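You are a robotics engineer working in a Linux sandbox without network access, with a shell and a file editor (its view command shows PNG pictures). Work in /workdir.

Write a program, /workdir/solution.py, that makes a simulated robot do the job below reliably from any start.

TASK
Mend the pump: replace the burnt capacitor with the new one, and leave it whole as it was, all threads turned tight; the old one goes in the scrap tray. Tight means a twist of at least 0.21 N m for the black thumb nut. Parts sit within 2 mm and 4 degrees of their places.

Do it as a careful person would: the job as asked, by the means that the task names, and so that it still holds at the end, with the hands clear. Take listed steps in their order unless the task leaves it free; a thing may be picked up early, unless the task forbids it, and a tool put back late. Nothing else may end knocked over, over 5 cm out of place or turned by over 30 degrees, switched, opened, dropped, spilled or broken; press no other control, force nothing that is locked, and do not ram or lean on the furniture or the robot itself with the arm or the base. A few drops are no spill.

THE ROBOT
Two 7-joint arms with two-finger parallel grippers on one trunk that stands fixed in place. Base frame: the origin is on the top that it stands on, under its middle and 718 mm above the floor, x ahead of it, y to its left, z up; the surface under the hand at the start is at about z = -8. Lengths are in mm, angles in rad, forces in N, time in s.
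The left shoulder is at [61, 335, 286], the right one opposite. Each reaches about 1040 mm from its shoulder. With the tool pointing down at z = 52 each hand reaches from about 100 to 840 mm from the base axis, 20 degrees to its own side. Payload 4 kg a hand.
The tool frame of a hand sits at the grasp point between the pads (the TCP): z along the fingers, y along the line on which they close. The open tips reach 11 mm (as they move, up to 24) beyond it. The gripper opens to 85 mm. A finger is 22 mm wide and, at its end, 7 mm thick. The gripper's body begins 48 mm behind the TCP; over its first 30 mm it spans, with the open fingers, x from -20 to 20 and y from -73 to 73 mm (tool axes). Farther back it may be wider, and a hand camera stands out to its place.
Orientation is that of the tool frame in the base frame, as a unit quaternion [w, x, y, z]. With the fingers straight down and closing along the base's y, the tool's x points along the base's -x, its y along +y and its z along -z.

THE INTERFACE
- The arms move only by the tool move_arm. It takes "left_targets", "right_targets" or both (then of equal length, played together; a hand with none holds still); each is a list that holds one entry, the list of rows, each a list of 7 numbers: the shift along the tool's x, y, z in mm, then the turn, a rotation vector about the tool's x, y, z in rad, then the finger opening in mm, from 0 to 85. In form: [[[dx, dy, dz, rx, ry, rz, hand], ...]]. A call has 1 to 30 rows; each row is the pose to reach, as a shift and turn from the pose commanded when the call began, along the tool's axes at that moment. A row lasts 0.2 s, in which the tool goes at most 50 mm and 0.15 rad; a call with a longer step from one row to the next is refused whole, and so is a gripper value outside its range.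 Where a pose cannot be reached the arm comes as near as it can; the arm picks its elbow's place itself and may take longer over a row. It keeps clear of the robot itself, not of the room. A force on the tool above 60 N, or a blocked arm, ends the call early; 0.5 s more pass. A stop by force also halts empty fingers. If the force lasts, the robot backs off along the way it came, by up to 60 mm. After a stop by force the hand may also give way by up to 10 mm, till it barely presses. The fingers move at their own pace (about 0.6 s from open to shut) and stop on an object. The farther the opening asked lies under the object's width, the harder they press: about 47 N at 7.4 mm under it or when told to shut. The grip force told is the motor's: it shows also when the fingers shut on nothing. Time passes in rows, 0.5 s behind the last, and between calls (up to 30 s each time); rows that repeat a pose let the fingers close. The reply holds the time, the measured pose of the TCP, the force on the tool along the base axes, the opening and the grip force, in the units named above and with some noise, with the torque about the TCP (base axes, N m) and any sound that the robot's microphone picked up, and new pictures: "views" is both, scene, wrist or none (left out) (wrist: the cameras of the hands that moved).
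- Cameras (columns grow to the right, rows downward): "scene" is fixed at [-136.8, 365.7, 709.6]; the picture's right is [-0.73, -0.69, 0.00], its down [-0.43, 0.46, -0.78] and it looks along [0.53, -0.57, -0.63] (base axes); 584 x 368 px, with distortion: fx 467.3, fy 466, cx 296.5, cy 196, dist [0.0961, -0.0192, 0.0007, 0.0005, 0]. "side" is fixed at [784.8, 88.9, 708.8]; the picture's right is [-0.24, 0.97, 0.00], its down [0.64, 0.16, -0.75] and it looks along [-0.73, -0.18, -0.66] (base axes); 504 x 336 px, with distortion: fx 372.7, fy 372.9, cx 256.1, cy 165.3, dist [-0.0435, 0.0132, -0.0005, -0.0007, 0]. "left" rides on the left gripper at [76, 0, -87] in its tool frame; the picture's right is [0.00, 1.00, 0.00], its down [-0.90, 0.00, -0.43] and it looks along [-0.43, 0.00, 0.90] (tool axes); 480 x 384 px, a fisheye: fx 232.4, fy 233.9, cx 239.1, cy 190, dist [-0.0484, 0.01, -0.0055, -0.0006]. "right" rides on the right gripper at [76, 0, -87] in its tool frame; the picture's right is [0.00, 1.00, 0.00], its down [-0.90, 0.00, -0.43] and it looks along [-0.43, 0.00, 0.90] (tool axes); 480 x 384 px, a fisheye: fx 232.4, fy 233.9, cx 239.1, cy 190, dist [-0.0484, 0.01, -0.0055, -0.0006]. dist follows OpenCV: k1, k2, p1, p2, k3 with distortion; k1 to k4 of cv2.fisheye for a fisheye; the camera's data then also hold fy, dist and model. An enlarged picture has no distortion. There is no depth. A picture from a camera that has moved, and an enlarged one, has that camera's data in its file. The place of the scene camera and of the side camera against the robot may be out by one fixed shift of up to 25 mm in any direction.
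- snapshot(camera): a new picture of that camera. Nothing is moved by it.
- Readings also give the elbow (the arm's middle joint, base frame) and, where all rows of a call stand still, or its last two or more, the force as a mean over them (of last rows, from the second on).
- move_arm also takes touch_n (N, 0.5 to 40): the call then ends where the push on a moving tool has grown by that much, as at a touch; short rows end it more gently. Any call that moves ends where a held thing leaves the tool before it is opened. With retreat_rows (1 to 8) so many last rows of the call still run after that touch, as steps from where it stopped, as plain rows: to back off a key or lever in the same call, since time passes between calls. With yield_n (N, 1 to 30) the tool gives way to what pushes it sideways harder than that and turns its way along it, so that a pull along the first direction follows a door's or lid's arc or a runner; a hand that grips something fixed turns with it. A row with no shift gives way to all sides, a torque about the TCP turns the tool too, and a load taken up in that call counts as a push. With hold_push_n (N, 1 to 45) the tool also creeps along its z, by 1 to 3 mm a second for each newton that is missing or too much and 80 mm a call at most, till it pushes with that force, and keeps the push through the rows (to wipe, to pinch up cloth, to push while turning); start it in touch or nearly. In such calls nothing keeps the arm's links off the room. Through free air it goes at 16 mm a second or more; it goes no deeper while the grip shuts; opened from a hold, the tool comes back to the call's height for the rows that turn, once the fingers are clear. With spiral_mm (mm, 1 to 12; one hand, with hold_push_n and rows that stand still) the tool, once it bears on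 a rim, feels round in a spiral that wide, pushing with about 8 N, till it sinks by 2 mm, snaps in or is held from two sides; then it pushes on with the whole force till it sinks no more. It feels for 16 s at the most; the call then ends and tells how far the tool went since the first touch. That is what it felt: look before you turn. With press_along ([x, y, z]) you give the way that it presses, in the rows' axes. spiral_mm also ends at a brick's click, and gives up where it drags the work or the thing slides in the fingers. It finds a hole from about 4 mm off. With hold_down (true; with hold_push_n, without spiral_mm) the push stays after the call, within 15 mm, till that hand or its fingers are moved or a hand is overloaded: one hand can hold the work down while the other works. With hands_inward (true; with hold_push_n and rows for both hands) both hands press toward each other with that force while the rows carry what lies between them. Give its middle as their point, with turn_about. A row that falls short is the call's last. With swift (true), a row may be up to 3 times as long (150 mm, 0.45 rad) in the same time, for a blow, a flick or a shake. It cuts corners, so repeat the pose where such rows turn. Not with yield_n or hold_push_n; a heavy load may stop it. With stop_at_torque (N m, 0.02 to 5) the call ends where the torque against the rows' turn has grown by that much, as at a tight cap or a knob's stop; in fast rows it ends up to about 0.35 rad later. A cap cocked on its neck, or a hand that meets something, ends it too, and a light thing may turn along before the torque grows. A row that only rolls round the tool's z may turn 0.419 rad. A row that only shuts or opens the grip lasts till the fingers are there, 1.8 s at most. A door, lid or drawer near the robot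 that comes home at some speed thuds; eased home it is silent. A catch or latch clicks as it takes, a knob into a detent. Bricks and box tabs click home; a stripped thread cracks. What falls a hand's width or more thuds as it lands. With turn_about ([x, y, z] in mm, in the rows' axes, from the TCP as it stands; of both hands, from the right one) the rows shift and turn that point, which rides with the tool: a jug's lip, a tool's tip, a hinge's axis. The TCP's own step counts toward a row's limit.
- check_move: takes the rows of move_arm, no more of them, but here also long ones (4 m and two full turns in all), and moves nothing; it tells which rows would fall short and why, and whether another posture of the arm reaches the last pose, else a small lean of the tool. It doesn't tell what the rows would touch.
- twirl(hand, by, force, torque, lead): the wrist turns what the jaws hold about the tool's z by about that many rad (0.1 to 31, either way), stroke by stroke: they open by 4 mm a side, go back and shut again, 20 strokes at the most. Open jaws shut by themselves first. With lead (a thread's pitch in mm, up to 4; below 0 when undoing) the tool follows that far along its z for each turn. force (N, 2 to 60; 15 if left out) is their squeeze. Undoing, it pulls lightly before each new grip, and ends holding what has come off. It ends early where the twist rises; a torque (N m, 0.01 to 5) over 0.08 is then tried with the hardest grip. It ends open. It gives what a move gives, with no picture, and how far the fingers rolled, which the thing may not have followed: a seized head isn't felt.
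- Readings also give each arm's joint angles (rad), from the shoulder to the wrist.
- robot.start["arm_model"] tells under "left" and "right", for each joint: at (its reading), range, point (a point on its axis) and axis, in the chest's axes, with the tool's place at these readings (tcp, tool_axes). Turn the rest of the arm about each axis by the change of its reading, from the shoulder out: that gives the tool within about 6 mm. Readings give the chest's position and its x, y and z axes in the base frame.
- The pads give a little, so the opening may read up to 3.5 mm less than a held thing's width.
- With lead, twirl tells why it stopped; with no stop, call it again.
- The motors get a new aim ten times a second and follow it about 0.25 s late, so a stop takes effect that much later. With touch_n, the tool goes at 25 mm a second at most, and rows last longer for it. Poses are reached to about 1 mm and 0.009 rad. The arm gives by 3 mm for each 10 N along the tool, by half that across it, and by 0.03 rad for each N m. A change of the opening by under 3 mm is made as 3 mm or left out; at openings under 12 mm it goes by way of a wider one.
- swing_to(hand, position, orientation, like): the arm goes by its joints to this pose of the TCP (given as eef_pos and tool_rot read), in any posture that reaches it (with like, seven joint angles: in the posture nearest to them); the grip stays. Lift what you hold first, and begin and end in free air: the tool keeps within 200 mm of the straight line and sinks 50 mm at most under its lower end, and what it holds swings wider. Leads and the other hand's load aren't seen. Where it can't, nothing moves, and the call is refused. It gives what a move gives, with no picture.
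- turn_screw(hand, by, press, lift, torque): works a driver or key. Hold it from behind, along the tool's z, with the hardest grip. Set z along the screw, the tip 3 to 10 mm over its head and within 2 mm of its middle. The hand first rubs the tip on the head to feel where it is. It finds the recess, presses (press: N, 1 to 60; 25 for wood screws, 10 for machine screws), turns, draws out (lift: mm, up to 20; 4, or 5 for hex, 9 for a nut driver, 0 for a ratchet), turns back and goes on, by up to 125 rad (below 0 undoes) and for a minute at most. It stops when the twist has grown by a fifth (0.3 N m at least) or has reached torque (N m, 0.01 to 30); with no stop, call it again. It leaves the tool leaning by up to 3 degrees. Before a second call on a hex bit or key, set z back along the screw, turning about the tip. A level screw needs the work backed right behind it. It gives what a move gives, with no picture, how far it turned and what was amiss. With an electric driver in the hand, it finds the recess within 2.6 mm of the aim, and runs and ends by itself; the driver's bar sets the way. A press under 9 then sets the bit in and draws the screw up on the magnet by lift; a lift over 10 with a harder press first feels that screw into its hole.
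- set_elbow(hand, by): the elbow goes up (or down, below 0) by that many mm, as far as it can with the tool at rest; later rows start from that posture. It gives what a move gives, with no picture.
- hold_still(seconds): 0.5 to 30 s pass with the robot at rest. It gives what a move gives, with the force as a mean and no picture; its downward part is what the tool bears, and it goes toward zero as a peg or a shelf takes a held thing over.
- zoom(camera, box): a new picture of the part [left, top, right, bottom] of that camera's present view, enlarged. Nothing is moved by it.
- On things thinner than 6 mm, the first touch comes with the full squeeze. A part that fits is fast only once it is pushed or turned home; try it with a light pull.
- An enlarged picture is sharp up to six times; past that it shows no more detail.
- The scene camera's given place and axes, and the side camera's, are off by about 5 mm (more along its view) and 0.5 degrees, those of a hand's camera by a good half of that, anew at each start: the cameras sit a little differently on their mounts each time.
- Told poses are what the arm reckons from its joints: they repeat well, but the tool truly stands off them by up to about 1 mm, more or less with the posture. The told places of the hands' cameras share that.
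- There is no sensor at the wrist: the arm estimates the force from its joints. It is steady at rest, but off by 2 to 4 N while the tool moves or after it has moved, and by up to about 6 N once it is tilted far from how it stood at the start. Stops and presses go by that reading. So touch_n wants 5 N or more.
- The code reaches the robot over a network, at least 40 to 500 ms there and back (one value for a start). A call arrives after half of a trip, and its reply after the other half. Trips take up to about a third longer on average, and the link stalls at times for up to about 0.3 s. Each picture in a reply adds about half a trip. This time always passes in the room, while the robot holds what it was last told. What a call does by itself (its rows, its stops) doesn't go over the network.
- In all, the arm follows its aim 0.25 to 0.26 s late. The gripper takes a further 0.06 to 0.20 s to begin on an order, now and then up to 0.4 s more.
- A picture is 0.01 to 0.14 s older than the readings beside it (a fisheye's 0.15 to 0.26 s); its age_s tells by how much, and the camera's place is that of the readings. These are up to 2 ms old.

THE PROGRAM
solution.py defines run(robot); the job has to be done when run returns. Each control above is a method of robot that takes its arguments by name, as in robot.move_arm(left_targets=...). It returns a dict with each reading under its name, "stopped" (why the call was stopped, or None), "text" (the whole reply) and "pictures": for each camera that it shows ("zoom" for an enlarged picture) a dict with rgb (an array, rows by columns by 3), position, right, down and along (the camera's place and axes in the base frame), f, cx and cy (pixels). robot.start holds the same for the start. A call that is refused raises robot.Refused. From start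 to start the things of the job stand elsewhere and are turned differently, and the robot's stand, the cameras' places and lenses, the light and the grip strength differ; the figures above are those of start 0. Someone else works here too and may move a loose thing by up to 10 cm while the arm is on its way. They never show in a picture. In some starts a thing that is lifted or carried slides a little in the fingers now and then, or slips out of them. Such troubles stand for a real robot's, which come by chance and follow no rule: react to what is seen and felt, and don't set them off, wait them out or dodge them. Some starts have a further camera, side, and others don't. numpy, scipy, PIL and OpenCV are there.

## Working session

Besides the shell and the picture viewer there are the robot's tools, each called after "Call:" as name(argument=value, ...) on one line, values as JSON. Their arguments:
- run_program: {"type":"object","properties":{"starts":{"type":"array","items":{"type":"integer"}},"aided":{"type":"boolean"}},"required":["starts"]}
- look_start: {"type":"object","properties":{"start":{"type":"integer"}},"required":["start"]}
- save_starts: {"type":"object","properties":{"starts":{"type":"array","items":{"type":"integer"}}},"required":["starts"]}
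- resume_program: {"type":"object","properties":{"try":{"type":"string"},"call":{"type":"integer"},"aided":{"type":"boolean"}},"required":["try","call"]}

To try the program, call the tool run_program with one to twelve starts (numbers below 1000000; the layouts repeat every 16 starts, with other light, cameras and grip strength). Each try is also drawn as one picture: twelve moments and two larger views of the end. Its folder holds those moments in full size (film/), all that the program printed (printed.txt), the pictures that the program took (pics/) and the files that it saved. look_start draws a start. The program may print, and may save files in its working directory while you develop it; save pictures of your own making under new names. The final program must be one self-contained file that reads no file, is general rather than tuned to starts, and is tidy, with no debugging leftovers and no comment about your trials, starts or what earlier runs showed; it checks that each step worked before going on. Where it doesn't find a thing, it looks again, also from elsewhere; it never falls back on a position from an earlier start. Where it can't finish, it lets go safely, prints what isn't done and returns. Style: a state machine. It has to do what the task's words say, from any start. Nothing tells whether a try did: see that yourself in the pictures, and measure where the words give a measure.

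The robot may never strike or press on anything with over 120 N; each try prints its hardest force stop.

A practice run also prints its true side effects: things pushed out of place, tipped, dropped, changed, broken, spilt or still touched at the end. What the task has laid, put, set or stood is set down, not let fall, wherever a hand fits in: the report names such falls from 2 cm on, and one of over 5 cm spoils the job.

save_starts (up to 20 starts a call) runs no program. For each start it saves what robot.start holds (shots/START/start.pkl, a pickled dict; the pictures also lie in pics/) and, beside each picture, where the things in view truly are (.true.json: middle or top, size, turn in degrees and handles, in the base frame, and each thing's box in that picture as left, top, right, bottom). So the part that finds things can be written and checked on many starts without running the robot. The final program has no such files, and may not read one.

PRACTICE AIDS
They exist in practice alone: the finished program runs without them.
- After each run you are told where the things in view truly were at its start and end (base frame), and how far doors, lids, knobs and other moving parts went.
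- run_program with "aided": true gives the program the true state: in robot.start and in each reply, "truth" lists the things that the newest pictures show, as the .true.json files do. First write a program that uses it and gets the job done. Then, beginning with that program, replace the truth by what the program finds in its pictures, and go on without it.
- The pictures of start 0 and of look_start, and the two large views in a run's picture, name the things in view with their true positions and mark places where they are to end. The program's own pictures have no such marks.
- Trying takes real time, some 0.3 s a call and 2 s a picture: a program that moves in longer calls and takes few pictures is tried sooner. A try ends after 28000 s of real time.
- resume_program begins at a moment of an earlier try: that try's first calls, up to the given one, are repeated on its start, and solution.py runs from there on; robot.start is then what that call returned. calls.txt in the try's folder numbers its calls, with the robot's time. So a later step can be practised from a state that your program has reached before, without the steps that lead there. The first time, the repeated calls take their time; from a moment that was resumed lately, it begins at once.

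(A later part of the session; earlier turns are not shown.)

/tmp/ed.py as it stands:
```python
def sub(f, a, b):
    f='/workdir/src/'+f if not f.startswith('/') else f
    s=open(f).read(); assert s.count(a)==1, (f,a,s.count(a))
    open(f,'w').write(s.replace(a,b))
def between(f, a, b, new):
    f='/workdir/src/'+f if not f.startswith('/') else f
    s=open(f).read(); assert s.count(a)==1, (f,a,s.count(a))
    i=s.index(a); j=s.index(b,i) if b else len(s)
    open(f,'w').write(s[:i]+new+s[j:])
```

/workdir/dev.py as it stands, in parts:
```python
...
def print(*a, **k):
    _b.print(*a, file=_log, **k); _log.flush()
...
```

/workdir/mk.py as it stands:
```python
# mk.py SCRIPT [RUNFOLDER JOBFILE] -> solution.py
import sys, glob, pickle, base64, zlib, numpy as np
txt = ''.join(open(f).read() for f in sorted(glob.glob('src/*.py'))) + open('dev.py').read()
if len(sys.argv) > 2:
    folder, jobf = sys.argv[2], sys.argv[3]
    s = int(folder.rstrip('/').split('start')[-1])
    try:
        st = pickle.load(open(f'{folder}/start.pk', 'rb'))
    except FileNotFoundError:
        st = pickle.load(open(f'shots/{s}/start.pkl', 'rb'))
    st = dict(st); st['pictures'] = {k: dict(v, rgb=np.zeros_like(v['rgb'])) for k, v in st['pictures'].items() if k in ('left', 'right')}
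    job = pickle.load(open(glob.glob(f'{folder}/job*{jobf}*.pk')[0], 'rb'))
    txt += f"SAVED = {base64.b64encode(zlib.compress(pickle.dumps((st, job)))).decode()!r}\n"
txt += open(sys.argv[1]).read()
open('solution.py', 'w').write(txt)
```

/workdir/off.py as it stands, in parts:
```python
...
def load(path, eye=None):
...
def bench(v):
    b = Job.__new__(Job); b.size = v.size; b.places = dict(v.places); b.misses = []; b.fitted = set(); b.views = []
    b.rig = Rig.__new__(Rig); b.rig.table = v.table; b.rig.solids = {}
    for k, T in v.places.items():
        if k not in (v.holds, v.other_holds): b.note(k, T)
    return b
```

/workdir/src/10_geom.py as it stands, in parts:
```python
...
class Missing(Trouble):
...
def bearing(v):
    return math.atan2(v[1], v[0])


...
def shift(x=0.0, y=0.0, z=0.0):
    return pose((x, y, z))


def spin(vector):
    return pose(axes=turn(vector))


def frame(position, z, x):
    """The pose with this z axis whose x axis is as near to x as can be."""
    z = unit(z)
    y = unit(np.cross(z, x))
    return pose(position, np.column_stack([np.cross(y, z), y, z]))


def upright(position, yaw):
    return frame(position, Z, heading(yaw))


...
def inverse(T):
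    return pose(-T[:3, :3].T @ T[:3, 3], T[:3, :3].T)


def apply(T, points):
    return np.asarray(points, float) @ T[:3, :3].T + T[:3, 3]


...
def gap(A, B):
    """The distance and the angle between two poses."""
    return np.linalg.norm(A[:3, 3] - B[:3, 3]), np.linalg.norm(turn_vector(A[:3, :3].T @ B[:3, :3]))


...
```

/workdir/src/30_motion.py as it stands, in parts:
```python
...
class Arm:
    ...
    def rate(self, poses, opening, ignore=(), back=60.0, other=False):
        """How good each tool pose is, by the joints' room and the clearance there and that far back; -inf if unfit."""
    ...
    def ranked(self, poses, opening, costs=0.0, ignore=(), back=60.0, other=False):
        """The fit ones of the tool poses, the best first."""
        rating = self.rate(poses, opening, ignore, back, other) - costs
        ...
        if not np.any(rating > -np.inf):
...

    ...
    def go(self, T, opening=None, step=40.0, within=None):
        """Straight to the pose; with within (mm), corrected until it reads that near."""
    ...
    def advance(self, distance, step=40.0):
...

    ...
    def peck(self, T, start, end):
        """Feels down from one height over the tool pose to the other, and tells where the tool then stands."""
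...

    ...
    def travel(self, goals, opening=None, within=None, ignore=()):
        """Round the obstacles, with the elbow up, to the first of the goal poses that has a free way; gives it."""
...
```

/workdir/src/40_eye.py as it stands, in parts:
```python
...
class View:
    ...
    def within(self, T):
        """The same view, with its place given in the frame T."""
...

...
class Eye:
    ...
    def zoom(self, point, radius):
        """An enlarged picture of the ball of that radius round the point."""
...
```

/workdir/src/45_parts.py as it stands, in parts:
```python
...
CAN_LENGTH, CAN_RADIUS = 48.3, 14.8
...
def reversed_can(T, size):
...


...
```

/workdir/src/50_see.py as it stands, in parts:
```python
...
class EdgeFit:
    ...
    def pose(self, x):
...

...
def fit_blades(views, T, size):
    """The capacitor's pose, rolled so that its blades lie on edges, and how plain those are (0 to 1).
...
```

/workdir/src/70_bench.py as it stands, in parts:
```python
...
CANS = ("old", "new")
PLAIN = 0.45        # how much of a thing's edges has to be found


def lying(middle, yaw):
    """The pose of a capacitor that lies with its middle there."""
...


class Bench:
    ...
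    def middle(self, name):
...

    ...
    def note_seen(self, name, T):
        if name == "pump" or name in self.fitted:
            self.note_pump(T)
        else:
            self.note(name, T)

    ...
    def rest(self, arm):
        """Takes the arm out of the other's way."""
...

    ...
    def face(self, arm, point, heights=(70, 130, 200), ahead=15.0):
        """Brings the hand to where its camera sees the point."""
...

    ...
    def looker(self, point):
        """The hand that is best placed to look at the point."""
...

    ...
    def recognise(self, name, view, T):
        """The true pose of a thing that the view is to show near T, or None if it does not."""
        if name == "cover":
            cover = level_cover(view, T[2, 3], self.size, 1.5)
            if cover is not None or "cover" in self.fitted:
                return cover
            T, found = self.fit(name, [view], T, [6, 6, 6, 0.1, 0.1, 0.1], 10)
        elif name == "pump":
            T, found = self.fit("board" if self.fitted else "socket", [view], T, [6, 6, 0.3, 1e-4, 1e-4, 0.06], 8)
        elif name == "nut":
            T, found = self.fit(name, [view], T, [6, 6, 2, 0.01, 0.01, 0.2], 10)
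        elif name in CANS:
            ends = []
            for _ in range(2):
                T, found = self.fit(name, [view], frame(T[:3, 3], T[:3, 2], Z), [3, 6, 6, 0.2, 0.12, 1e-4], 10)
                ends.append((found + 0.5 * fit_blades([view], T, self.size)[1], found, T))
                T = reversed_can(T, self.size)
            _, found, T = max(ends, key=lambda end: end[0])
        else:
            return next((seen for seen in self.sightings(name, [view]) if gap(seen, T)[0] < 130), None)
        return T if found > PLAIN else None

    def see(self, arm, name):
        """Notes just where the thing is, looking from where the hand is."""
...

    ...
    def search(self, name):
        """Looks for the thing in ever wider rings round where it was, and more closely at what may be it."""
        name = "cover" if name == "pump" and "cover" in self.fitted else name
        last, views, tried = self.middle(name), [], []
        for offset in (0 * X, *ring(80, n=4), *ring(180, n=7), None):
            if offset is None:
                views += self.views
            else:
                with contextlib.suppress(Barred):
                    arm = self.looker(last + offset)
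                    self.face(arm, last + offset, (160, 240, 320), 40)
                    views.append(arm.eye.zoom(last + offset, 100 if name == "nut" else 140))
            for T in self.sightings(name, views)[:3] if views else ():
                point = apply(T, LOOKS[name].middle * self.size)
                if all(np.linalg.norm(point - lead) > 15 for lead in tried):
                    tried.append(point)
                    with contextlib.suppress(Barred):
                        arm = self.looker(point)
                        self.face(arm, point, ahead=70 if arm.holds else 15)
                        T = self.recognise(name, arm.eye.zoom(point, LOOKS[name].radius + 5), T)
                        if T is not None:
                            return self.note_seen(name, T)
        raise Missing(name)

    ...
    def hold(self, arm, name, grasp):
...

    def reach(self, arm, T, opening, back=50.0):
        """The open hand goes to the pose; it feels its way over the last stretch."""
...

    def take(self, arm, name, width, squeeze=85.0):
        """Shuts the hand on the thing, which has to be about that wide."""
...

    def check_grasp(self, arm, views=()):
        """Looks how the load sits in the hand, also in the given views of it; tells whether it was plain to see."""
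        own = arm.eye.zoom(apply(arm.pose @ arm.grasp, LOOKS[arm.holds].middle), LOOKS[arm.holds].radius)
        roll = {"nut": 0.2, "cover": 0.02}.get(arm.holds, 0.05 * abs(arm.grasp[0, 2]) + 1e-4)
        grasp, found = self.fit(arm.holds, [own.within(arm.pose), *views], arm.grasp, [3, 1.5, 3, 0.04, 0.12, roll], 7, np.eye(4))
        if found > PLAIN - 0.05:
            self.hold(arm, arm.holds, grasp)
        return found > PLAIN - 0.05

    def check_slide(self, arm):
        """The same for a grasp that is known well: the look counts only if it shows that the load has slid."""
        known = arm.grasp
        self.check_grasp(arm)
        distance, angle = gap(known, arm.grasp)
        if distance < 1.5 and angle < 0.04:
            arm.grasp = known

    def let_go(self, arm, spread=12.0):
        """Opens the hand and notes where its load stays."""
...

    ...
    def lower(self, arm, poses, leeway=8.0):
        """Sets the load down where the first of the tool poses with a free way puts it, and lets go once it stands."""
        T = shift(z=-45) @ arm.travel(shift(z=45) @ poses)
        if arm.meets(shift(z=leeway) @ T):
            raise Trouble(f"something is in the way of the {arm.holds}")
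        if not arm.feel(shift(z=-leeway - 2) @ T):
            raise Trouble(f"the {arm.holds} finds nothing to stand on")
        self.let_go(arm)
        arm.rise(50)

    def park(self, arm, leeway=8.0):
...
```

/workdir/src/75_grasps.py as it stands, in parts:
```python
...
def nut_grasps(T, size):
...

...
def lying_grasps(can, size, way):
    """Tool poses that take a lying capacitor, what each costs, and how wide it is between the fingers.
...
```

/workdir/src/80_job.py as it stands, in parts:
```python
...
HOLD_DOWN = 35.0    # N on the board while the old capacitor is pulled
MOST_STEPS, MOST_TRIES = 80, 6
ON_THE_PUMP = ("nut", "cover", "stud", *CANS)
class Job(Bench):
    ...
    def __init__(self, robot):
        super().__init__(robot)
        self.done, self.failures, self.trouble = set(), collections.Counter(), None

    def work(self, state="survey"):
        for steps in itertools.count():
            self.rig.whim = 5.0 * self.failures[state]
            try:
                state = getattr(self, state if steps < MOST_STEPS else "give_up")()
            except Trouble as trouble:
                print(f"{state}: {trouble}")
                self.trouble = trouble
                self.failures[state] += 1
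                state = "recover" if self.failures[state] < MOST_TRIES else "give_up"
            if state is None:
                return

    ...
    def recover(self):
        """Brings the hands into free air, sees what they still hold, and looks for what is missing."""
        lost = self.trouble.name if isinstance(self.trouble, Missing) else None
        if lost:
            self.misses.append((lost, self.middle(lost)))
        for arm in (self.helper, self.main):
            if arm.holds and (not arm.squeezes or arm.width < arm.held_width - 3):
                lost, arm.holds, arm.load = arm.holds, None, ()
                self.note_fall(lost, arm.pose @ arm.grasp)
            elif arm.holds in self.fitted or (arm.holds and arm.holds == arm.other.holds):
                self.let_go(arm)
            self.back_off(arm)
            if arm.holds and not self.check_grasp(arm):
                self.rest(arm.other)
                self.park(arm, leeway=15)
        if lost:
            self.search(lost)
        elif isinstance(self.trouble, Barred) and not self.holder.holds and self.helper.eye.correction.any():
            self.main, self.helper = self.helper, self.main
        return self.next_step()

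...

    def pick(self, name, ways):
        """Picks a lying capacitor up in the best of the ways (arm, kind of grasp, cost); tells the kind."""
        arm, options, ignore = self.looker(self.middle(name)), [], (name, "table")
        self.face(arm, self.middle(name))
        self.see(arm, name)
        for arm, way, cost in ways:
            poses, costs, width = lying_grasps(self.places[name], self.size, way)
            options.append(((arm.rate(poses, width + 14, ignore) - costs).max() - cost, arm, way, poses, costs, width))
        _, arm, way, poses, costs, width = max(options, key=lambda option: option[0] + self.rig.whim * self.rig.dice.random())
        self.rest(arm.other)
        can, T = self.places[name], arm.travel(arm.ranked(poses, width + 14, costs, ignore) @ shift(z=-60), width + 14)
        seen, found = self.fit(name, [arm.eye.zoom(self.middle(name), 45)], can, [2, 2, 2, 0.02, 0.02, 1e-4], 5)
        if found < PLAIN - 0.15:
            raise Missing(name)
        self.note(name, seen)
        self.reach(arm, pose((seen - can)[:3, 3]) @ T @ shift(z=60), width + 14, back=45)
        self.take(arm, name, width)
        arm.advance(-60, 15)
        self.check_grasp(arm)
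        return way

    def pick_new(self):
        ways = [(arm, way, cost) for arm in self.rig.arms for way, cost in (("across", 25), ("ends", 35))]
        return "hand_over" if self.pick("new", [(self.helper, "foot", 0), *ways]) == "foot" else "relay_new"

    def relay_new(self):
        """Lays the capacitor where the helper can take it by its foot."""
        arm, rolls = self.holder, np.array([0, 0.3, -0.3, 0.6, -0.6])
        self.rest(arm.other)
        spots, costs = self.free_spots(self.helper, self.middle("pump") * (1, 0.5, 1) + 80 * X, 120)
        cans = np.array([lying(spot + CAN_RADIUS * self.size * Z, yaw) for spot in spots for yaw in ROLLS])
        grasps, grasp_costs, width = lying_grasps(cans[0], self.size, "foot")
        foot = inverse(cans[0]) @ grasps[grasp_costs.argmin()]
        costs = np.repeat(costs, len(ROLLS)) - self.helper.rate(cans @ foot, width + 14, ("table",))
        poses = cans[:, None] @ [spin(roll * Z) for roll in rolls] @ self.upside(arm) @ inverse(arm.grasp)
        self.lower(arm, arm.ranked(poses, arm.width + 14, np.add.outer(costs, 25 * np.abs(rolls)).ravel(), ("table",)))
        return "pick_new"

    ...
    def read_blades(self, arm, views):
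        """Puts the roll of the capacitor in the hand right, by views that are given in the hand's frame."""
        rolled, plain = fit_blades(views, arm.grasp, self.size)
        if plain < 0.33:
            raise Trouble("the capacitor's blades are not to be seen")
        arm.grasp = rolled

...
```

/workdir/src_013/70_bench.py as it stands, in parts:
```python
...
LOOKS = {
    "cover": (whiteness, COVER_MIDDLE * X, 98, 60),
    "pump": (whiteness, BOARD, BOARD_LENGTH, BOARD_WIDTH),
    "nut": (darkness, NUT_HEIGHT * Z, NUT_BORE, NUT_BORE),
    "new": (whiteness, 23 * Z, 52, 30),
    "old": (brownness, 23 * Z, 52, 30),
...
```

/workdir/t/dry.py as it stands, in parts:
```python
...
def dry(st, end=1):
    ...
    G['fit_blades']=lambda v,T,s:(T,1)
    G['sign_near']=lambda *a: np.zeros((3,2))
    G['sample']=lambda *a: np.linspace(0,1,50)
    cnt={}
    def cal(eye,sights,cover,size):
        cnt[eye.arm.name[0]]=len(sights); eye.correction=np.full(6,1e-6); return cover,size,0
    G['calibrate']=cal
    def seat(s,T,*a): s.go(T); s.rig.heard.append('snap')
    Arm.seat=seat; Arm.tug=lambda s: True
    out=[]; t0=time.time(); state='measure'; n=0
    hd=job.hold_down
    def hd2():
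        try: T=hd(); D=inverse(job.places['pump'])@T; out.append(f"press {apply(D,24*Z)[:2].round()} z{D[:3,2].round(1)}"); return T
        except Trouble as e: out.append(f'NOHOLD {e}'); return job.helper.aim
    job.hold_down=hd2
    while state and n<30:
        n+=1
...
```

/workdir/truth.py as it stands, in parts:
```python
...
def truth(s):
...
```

View /workdir/view/b.png

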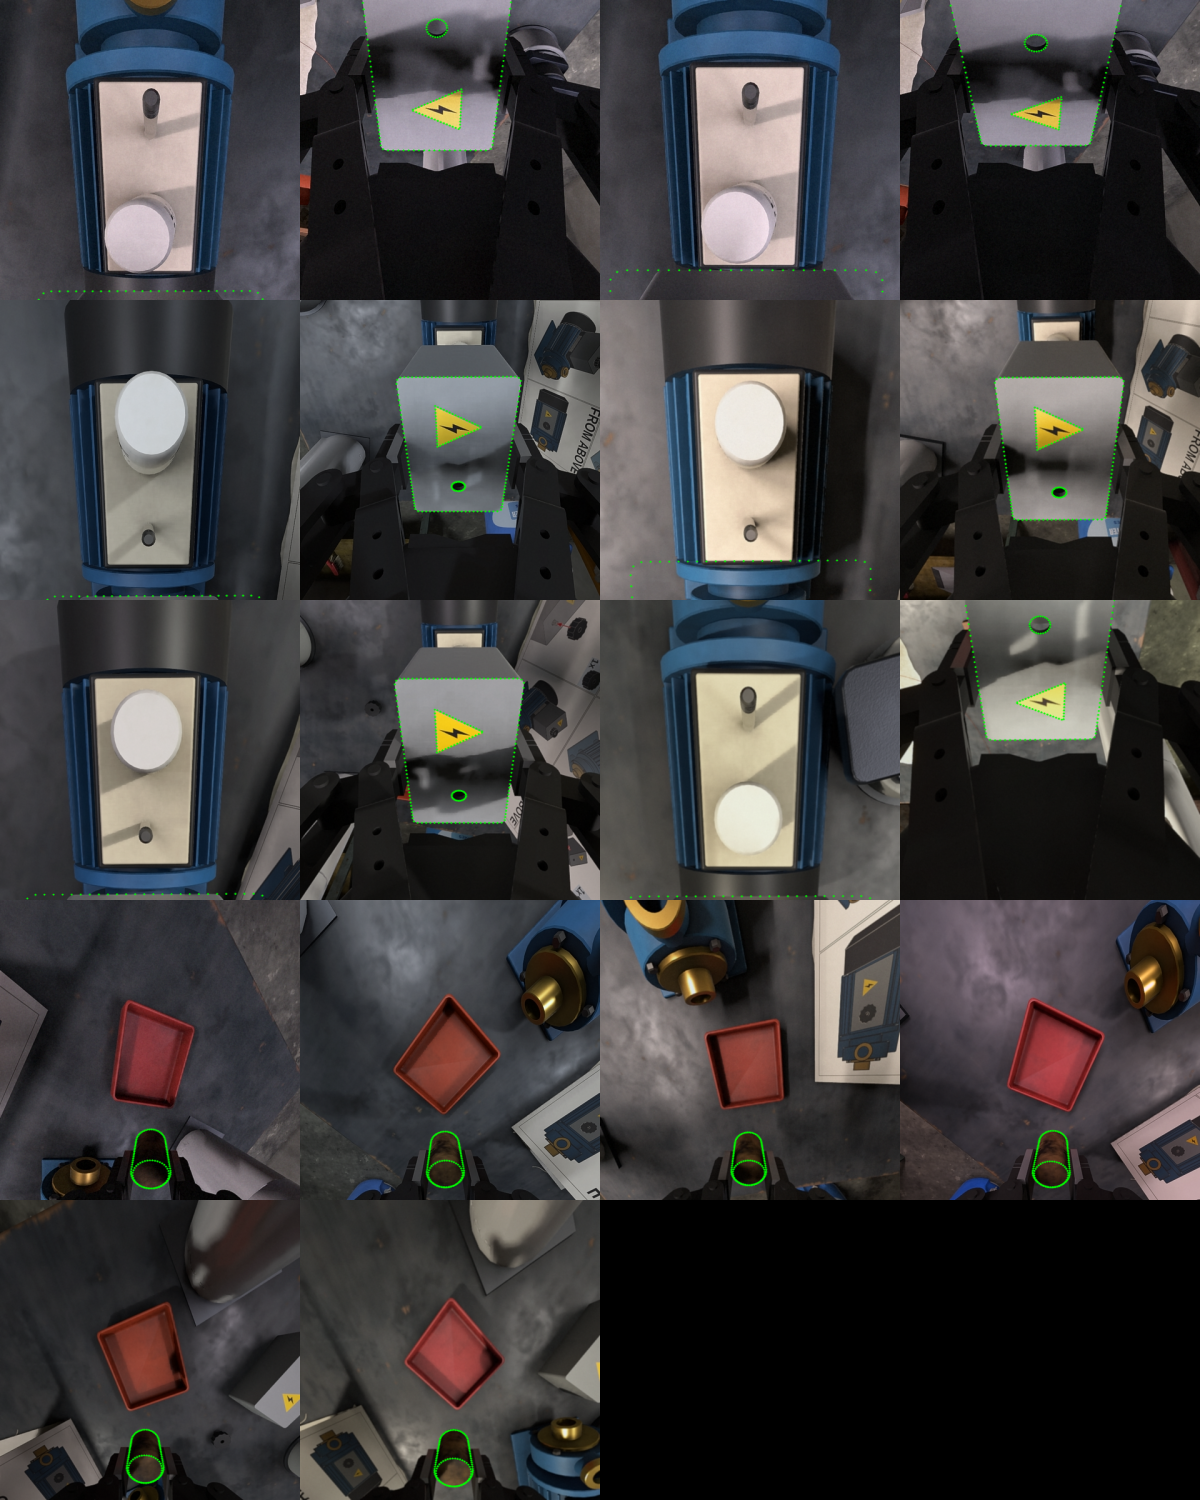

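```bash
cd /workdir && cat > /tmp/p2.py <<'E'
from ed import *
B='70_bench.py'; J='80_job.py'
between(B,'    def check_grasp(self','    def check_slide','''    def check_grasp(self, arm, views=()):
        """Looks how the load sits in the hand, also in the given views of it; tells whether it was plain to see."""
        roll, radius = {"nut": (0.2, 30), "cover": (0.02, 60)}.get(arm.holds, (0.05 * abs(arm.grasp[0, 2]) + 1e-4, 45))
        views = [arm.eye.zoom(apply(arm.pose, arm.load[:, :3].mean(0)), radius).within(arm.pose), *views]

        def fit(grasp, slide):
            return self.fit(arm.holds, views, grasp, [slide, 1.5, slide, 0.04, 0.04 * slide, roll], 7, np.eye(4))

        (grasp, found), (slid, plainer) = fit(arm.grasp, 3), fit(fit(arm.grasp, 6.5)[0], 2)
        if plainer > found + 0.03 and gap(slid, arm.grasp)[0] < 25:
            grasp, found = slid, plainer
        if found > PLAIN - 0.05:
            self.hold(arm, arm.holds, grasp)
        return found > PLAIN - 0.05

''')
between(B,'            ends = []\n','        else:\n            return next(','''            middle = apply(T, LOOKS[name].middle * self.size)
            T = lying((*middle[:2], self.rig.table + CAN_RADIUS * self.size + 1), bearing(T[:3, 2]))
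            for _ in range(2):
                T, found = self.fit(name, [view], frame(T[:3, 3], T[:3, 2], Z), [3, 6, 6, 0.2, 0.12, 1e-4], 10)
            T = max((T, reversed_can(T, self.size)), key=lambda can: blades_score(view, can, self.size))
''')
s=open('src/50_see.py').read()
s+='''

def blades_score(view, T, size):
    """How much speaks for blades at this end of a capacitor; at the end that faces the camera they have to be plain."""
    beyond = apply(inverse(T), view.pose[:3, 3])[2] - CAN_LENGTH * size / 2
    return fit_blades([view], T, size)[1] + 0.004 * np.clip(beyond, -30, 30)
'''
open('src/50_see.py','w').write(s)
between(J,'    def pick(self, name, ways):','    def pick_new','''    def pick(self, name, ways):
        """Picks a lying capacitor up in the best of the ways (arm, kind of grasp, cost); tells the kind."""
        arm, ignore = self.looker(self.middle(name)), (name, "table")
        self.face(arm, self.middle(name), (90, 140, 200))
        self.see(arm, name)
        for _ in range(3):
            can, options = self.places[name], []
            for arm, way, cost in ways:
                poses, costs, width = lying_grasps(can, self.size, way)
                rating = (arm.rate(poses, width + 14, ignore) - costs).max() - cost
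                options.append((rating + self.rig.whim * self.rig.dice.random(), arm, way, poses, costs, width))
            _, arm, way, poses, costs, width = max(options, key=lambda option: option[0])
            self.rest(arm.other)
            T = arm.travel(arm.ranked(poses, width + 14, costs, ignore) @ shift(z=-60), width + 14) @ shift(z=60)
            self.see(arm, name)
            distance, angle = gap(can, self.places[name])
            if distance < 6 and angle < 0.12:
                self.reach(arm, self.places[name] @ inverse(can) @ T, width + 14, back=45)
                self.take(arm, name, width)
                arm.advance(-60, 15)
                self.check_grasp(arm)
                return way
        raise Missing(name)

''')
sub(J,'self.helper.rate(cans @ foot, width + 14, ("table",))','self.helper.rate(shift(z=20) @ cans @ foot, width + 14, ("table",))')
E
PYTHONPATH=. python3 /tmp/p2.py; cat > t/rc.py <<'E'
import sys; sys.path.insert(0,'/workdir')
from off import *
rng=np.random.default_rng(1)
for f in [f for p in sys.argv[1:] for f in sorted(glob.glob(p))]:
    v=load(f)
    if v.holds or 'new' not in getattr(v,'places',{}): continue
    b=bench(v); c=np.array(v.truth['new capacitor']['centre']); out=[]
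    for k in range(2):
        T=v.places['new']
        if k: T=reversed_can(pose(rng.normal(0,4,3))@T@spin(rng.normal(0,.1,3)),v.size)
        T=b.recognise('new',v,T)
        out.append('None' if T is None else f"{apply(T,19*v.size*Z)-c} {blades_score(v,T,v.size):.2f} {blades_score(v,reversed_can(T,v.size),v.size):.2f} x{T[2,0]:.0f}")
    print(f[5:-7],*out,flush=True)
E
export OMP_NUM_THREADS=1; python3 t/rc.py 'runs/015_start[24]*/v*pick_new*.pkl' 'runs/015_start3[01]/v*pick_new*.pkl' > /tmp/o1 2>&1 & python3 t/rc.py 'runs/015_start3[2-9]/v*pick_new*.pkl'; wait; cat /tmp/o1
```

```text
015_start32/v138_pick_new [ 0.22 -0.81  0.92] 0.69 0.15 x1 [ 0.14 -0.76  1.07] 0.68 0.16 x1
015_start32/v140_pick_new [ 0.55 -0.12  1.18] 0.68 0.10 x1 [0.84 0.01 1.32] 0.68 0.12 x1
015_start32/v158_pick_new [-0.5   0.66  0.36] 0.56 0.15 x1 [-0.31  0.58  0.43] 0.55 0.16 x1
015_start32/v160_pick_new [-0.73  0.37  0.01] 0.63 0.24 x1 [-0.37  0.16  0.28] 0.62 0.25 x1
015_start33/v141_pick_new [-0.58  1.04 -0.17] 0.51 0.21 x1 [-0.66  1.09  0.15] 0.51 0.22 x1
015_start33/v143_pick_new [-0.81 -0.45 -0.17] 0.55 0.22 x1 [-0.61 -0.42 -0.24] 0.53 0.23 x1
015_start33/v161_pick_new [-0.75  1.34  0.84] 0.60 0.25 x1 [-0.8   1.35  0.51] 0.60 0.25 x1
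015_start33/v163_pick_new [-1.14 -0.    1.18] 0.46 0.30 x1 [-1.15  0.4   1.46] 0.46 0.32 x1
015_start34/v139_pick_new [0.12 0.16 1.89] 0.46 0.10 x1 [0.08 0.06 2.11] 0.46 0.10 x1
015_start34/v143_pick_new [-1.39 -0.2   2.04] 0.60 0.25 x1 [-1.67 -0.34  2.19] 0.59 0.25 x1
015_start35/v144_pick_new [ 1.12 -0.68  2.63] 0.40 0.03 x1 [ 0.89 -0.74  2.01] 0.39 0.03 x1
015_start35/v147_pick_new [ 0.39 -0.26  1.86] 0.63 0.29 x1 [ 0.4  -0.24  1.52] 0.63 0.29 x1
015_start37/v152_pick_new [0.1  0.09 0.3 ] 0.54 0.29 x1 [0.1  0.12 0.81] 0.54 0.29 x1
015_start37/v157_pick_new [0.69 0.3  1.21] 0.57 0.23 x1 [0.9  0.41 1.24] 0.57 0.23 x1
015_start38/v143_pick_new [ 0.5  -0.36  0.96] 0.54 0.28 x1 [ 0.51 -0.42  1.33] 0.55 0.28 x1
015_start38/v145_pick_new [-0.54  0.01  0.74] 0.58 0.27 x1 [-0.45 -0.06  0.31] 0.58 0.27 x1
015_start38/v163_pick_new [ 1.79  1.94 -0.23] 0.63 0.08 x1 [1.96 2.05 0.31] 0.63 0.08 x1
015_start38/v167_pick_new [ 1.56  0.66 -0.66] 0.51 0.45 x1 [ 1.87  0.11 -0.24] 0.51 0.45 x1
015_start28/v137_pick_new [0.94 0.43 1.84] 0.27 -0.00 x1 [0.86 0.31 1.36] 0.27 -0.00 x1
015_start28/v140_pick_new [0.69 0.18 0.55] 0.58 0.33 x1 [0.73 0.12 0.18] 0.57 0.31 x1
015_start28/v157_pick_new [ 0.99 -0.27  0.04] 0.54 0.26 x1 [ 0.93 -0.24 -0.25] 0.53 0.26 x1
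015_start28/v161_pick_new [ 1.21 -0.07  1.45] 0.35 -0.02 x1 [ 1.27 -0.08  0.99] 0.34 -0.02 x1
015_start29/v143_pick_new [ 0.19 -0.67  1.79] 0.62 0.35 x1 [ 0.02 -0.73  1.99] 0.61 0.34 x1
015_start29/v146_pick_new [-0.86 -0.19  0.73] 0.57 0.28 x1 [-0.59 -0.21  0.81] 0.55 0.29 x1
015_start40/v150_pick_new [0.28 0.27 0.46] 0.33 0.06 x1 [0.32 0.4  1.04] 0.33 0.06 x1
015_start40/v154_pick_new [-0.18 -0.46  1.04] 0.44 0.16 x1 [-0.18 -0.36  0.92] 0.44 0.16 x1
015_start40/v171_pick_new [1.05 0.71 2.07] 0.55 0.12 x1 [1.25 0.59 2.42] 0.54 0.13 x1
015_start40/v174_pick_new [ 0.29 -1.89  1.8 ] 0.46 0.27 x1 [ 0.41 -2.12  1.98] 0.46 0.28 x1
015_start30/v144_pick_new [0.42 0.24 0.31] 0.52 0.24 x1 [0.3  0.13 0.74] 0.53 0.24 x1
015_start30/v146_pick_new [0.27 0.12 0.44] 0.49 0.28 x1 [ 0.54 -0.1   0.6 ] 0.48 0.28 x1
015_start31/v142_pick_new [-0.21  0.65  0.73] 0.82 0.15 x1 [-0.38  0.71  0.82] 0.82 0.15 x1
015_start31/v149_pick_new [-1.41  0.23 -1.5 ] 0.53 0.40 x1 [-0.33  0.1  -0.66] 0.54 0.38 x1
```

```bash
cd /workdir && cat > /tmp/p3.py <<'E'
from ed import *
B='70_bench.py'; J='80_job.py'
between('50_see.py','\n\ndef blades_score',None,'')
sub(B,'''            T = max((T, reversed_can(T, self.size)), key=lambda can: blades_score(view, can, self.size))
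''','''            near, far = sorted((T, reversed_can(T, self.size)), key=lambda end: gap(end, view.pose)[0])
            T = near if fit_blades([view], near, self.size)[1] > PLAIN_BLADES else far
''')
sub(B,'''PLAIN = 0.45        # how much of a thing's edges has to be found
''','''PLAIN, PLAIN_BLADES = 0.45, 0.35        # how much of a thing's edges has to be found
''')
sub(J,'plain < 0.33','plain < PLAIN_BLADES')
sub(B,'''        name = "cover" if name == "pump" and "cover" in self.fitted else name
''','''        if name == "pump" or name in self.fitted:
            name = "cover" if "cover" in self.fitted else "pump"
''')
# start afresh after repeated failures
sub(J,'MOST_STEPS, MOST_TRIES = 80, 6','MOST_STEPS, MOST_TRIES = 100, 8')
sub(J,'''                self.trouble = trouble
                self.failures[state] += 1
''','''                self.failures[state] += 1
                self.trouble, self.afresh = trouble, self.failures[state] % 3 == 0
''')
sub(J,'''        self.done, self.failures, self.trouble = set(), collections.Counter(), None
''','''        self.done, self.failures = set(), collections.Counter()
        self.trouble, self.afresh = None, False
''')
sub(J,'if arm.holds and not self.check_grasp(arm):','if arm.holds and (not self.check_grasp(arm) or self.afresh):')
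sub(J,'''        """Brings the hands into free air, sees what they still hold, and looks for what is missing."""
''','''        """Brings the hands into free air, sees what they still hold, and looks for what is missing.

        A load that sits badly, or with which a step keeps failing, is put down, to be taken afresh."""
''')
sub(J,'''        self.let_go(arm)
        self.fitted.add("nut")
''','''        self.let_go(arm, 16)
        self.fitted.add("nut")
        nut = upright(self.places["nut"][:3, 3], bearing(arm.aim[:3, 0]))
        arm.go(nut_grasps(nut, self.size)[0], step=5, within=0.7)
''')
E
PYTHONPATH=. python3 /tmp/p3.py
python3 - <<'E'
s=open('/workdir/t/dry.py').read()
s=s.replace("    Arm.seat=seat;","    def peck(s,T,a,b): s.go(shift(z=a)@T); s.go(shift(z=10)@T); return s.pose[:3,3]\n    Arm.peck=peck; Arm.press=lambda s,h,f,snd: f>40 and s.rig.heard.append('snap')\n    Arm.seat=seat;").replace("s.go(T); s.rig.heard.append('snap')","s.go(T)")
open('/workdir/t/dry.py','w').write(s)
E
export OMP_NUM_THREADS=1; python3 t/dry.py 0 1 2 3 4 -4 5 6 7 > /tmp/o1 2>&1 & python3 t/dry.py 8 -8 9 10 11 12 13 14 15; wait; cat /tmp/o1
```

```text
8 1 left {'r': 8, 'l': 8} 348 14s nut [ 162. -182.] cover [ -48. -158.] press [ -5. -15.] z[ 0.4  0.9 -0.4] RELAY left 60 to [150. 212.   9.] meet [410. 245. 199.]
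8 -1 left {'r': 8, 'l': 8} 337 13s nut [ 162. -182.] cover [ -48. -158.] press [ -5. -15.] z[ 0.4  0.9 -0.4] RELAY left 60 to [150. 211.   9.] meet [ 340. -155.  199.]
9 1 left {'r': 8, 'l': 8} 293 10s nut [ 311. -144.] cover [  30. -164.] press [-7. 14.] z[-0.4 -0.9 -0.4] meet [ 340. -156.  198.]
10 1 left {'r': 8, 'l': 8} 274 22s nut [ 136. -146.] cover [  26. -187.] press [-9. 14.] z[-0.7 -0.7 -0.4] meet [ 340. -156.  198.]
11 1 left {'r': 8, 'l': 8} 297 9s nut [294. -36.] cover [194.   6.] press [-10. -15.] z[-0.9  0.4 -0.4] meet [ 340. -155.  199.]
12 1 left {'r': 8, 'l': 8} 282 10s nut [  55. -146.] cover [ 348. -146.] press [-8. 15.] z[-0.7 -0.7 -0.4] meet [ 340. -156.  199.]
13 1 left {'r': 8, 'l': 8} 290 24s nut [ 141. -160.] cover [ 341. -112.] press [-7. 14.] z[-0.3 -0.8 -0.5] meet [340. 134. 211.]
14 1 left {'r': 8, 'l': 8} 298 9s nut [  48. -154.] cover [306. -85.] press [-10.  16.] z[-0.8 -0.3 -0.5] meet [340. 134. 211.]
15 1 left {'r': 8, 'l': 8} 276 11s nut [ 116. -136.] cover [  15. -155.] press [-9. 15.] z[-0.9 -0.4 -0.4] meet [ 340. -156.  198.]
0 1 right {'l': 8, 'r': 8} 332 17s nut [108. 129.] cover [157.  28.] press [14.  6.] z[-0.  -0.7 -0.7] RELAY right 55 to [ 151. -134.    1.] meet [ 410. -133.  210.]
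1 1 right {'l': 8, 'r': 8} 299 17s nut [ 74. 151.] cover [85. 80.] press [14.  6.] z[-0.  -0.7 -0.7] RELAY right 55 to [332. -92.   3.] meet [340. 157. 198.]
2 1 left {'r': 8, 'l': 8} 277 23s nut [ 142. -114.] cover [  32. -185.] press [-11.  14.] z[-0.8 -0.3 -0.5] meet [410. 134. 210.]
3 1 left {'r': 8, 'l': 8} 280 8s nut [ 273. -103.] cover [303.  -6.] press [-7. 13.] z[-0.3 -0.8 -0.5] meet [410. 134. 211.]
4 1 left {'r': 8, 'l': 8} 353 14s nut [177.  -6.] cover [173. 114.] press [ -6. -16.] z[ 0.4  0.9 -0.4] RELAY right 64 to [  7. 119.   1.] meet [200. 130. 297.]
4 -1 left {'r': 8, 'l': 8} 360 14s nut [177.  -6.] cover [173. 114.] press [ -6. -16.] z[ 0.4  0.9 -0.4] RELAY right 64 to [ 11. 119.   1.] meet [206. 132. 215.]
5 1 left {'r': 8, 'l': 8} 278 8s nut [ 307. -149.] cover [297. -71.] press [-10.  15.] z[-0.9 -0.4 -0.4] meet [ 340. -155.  199.]
6 1 right {'l': 8, 'r': 8} 307 13s nut [296.  50.] cover [ 26. 116.] press [15.  7.] z[-0.  -0.7 -0.7] RELAY right 30 to [262. -68.   3.] meet [340.  65. 211.]
7 1 left {'r': 8, 'l': 8} 293 18s nut [ 176. -192.] cover [  74. -152.] press [-7. 14.] z[-0.3 -0.8 -0.5] meet [ 410. -166.  211.]
```

```bash
cd /workdir && python3 mk.py go.py
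```

```text
(no output)
```

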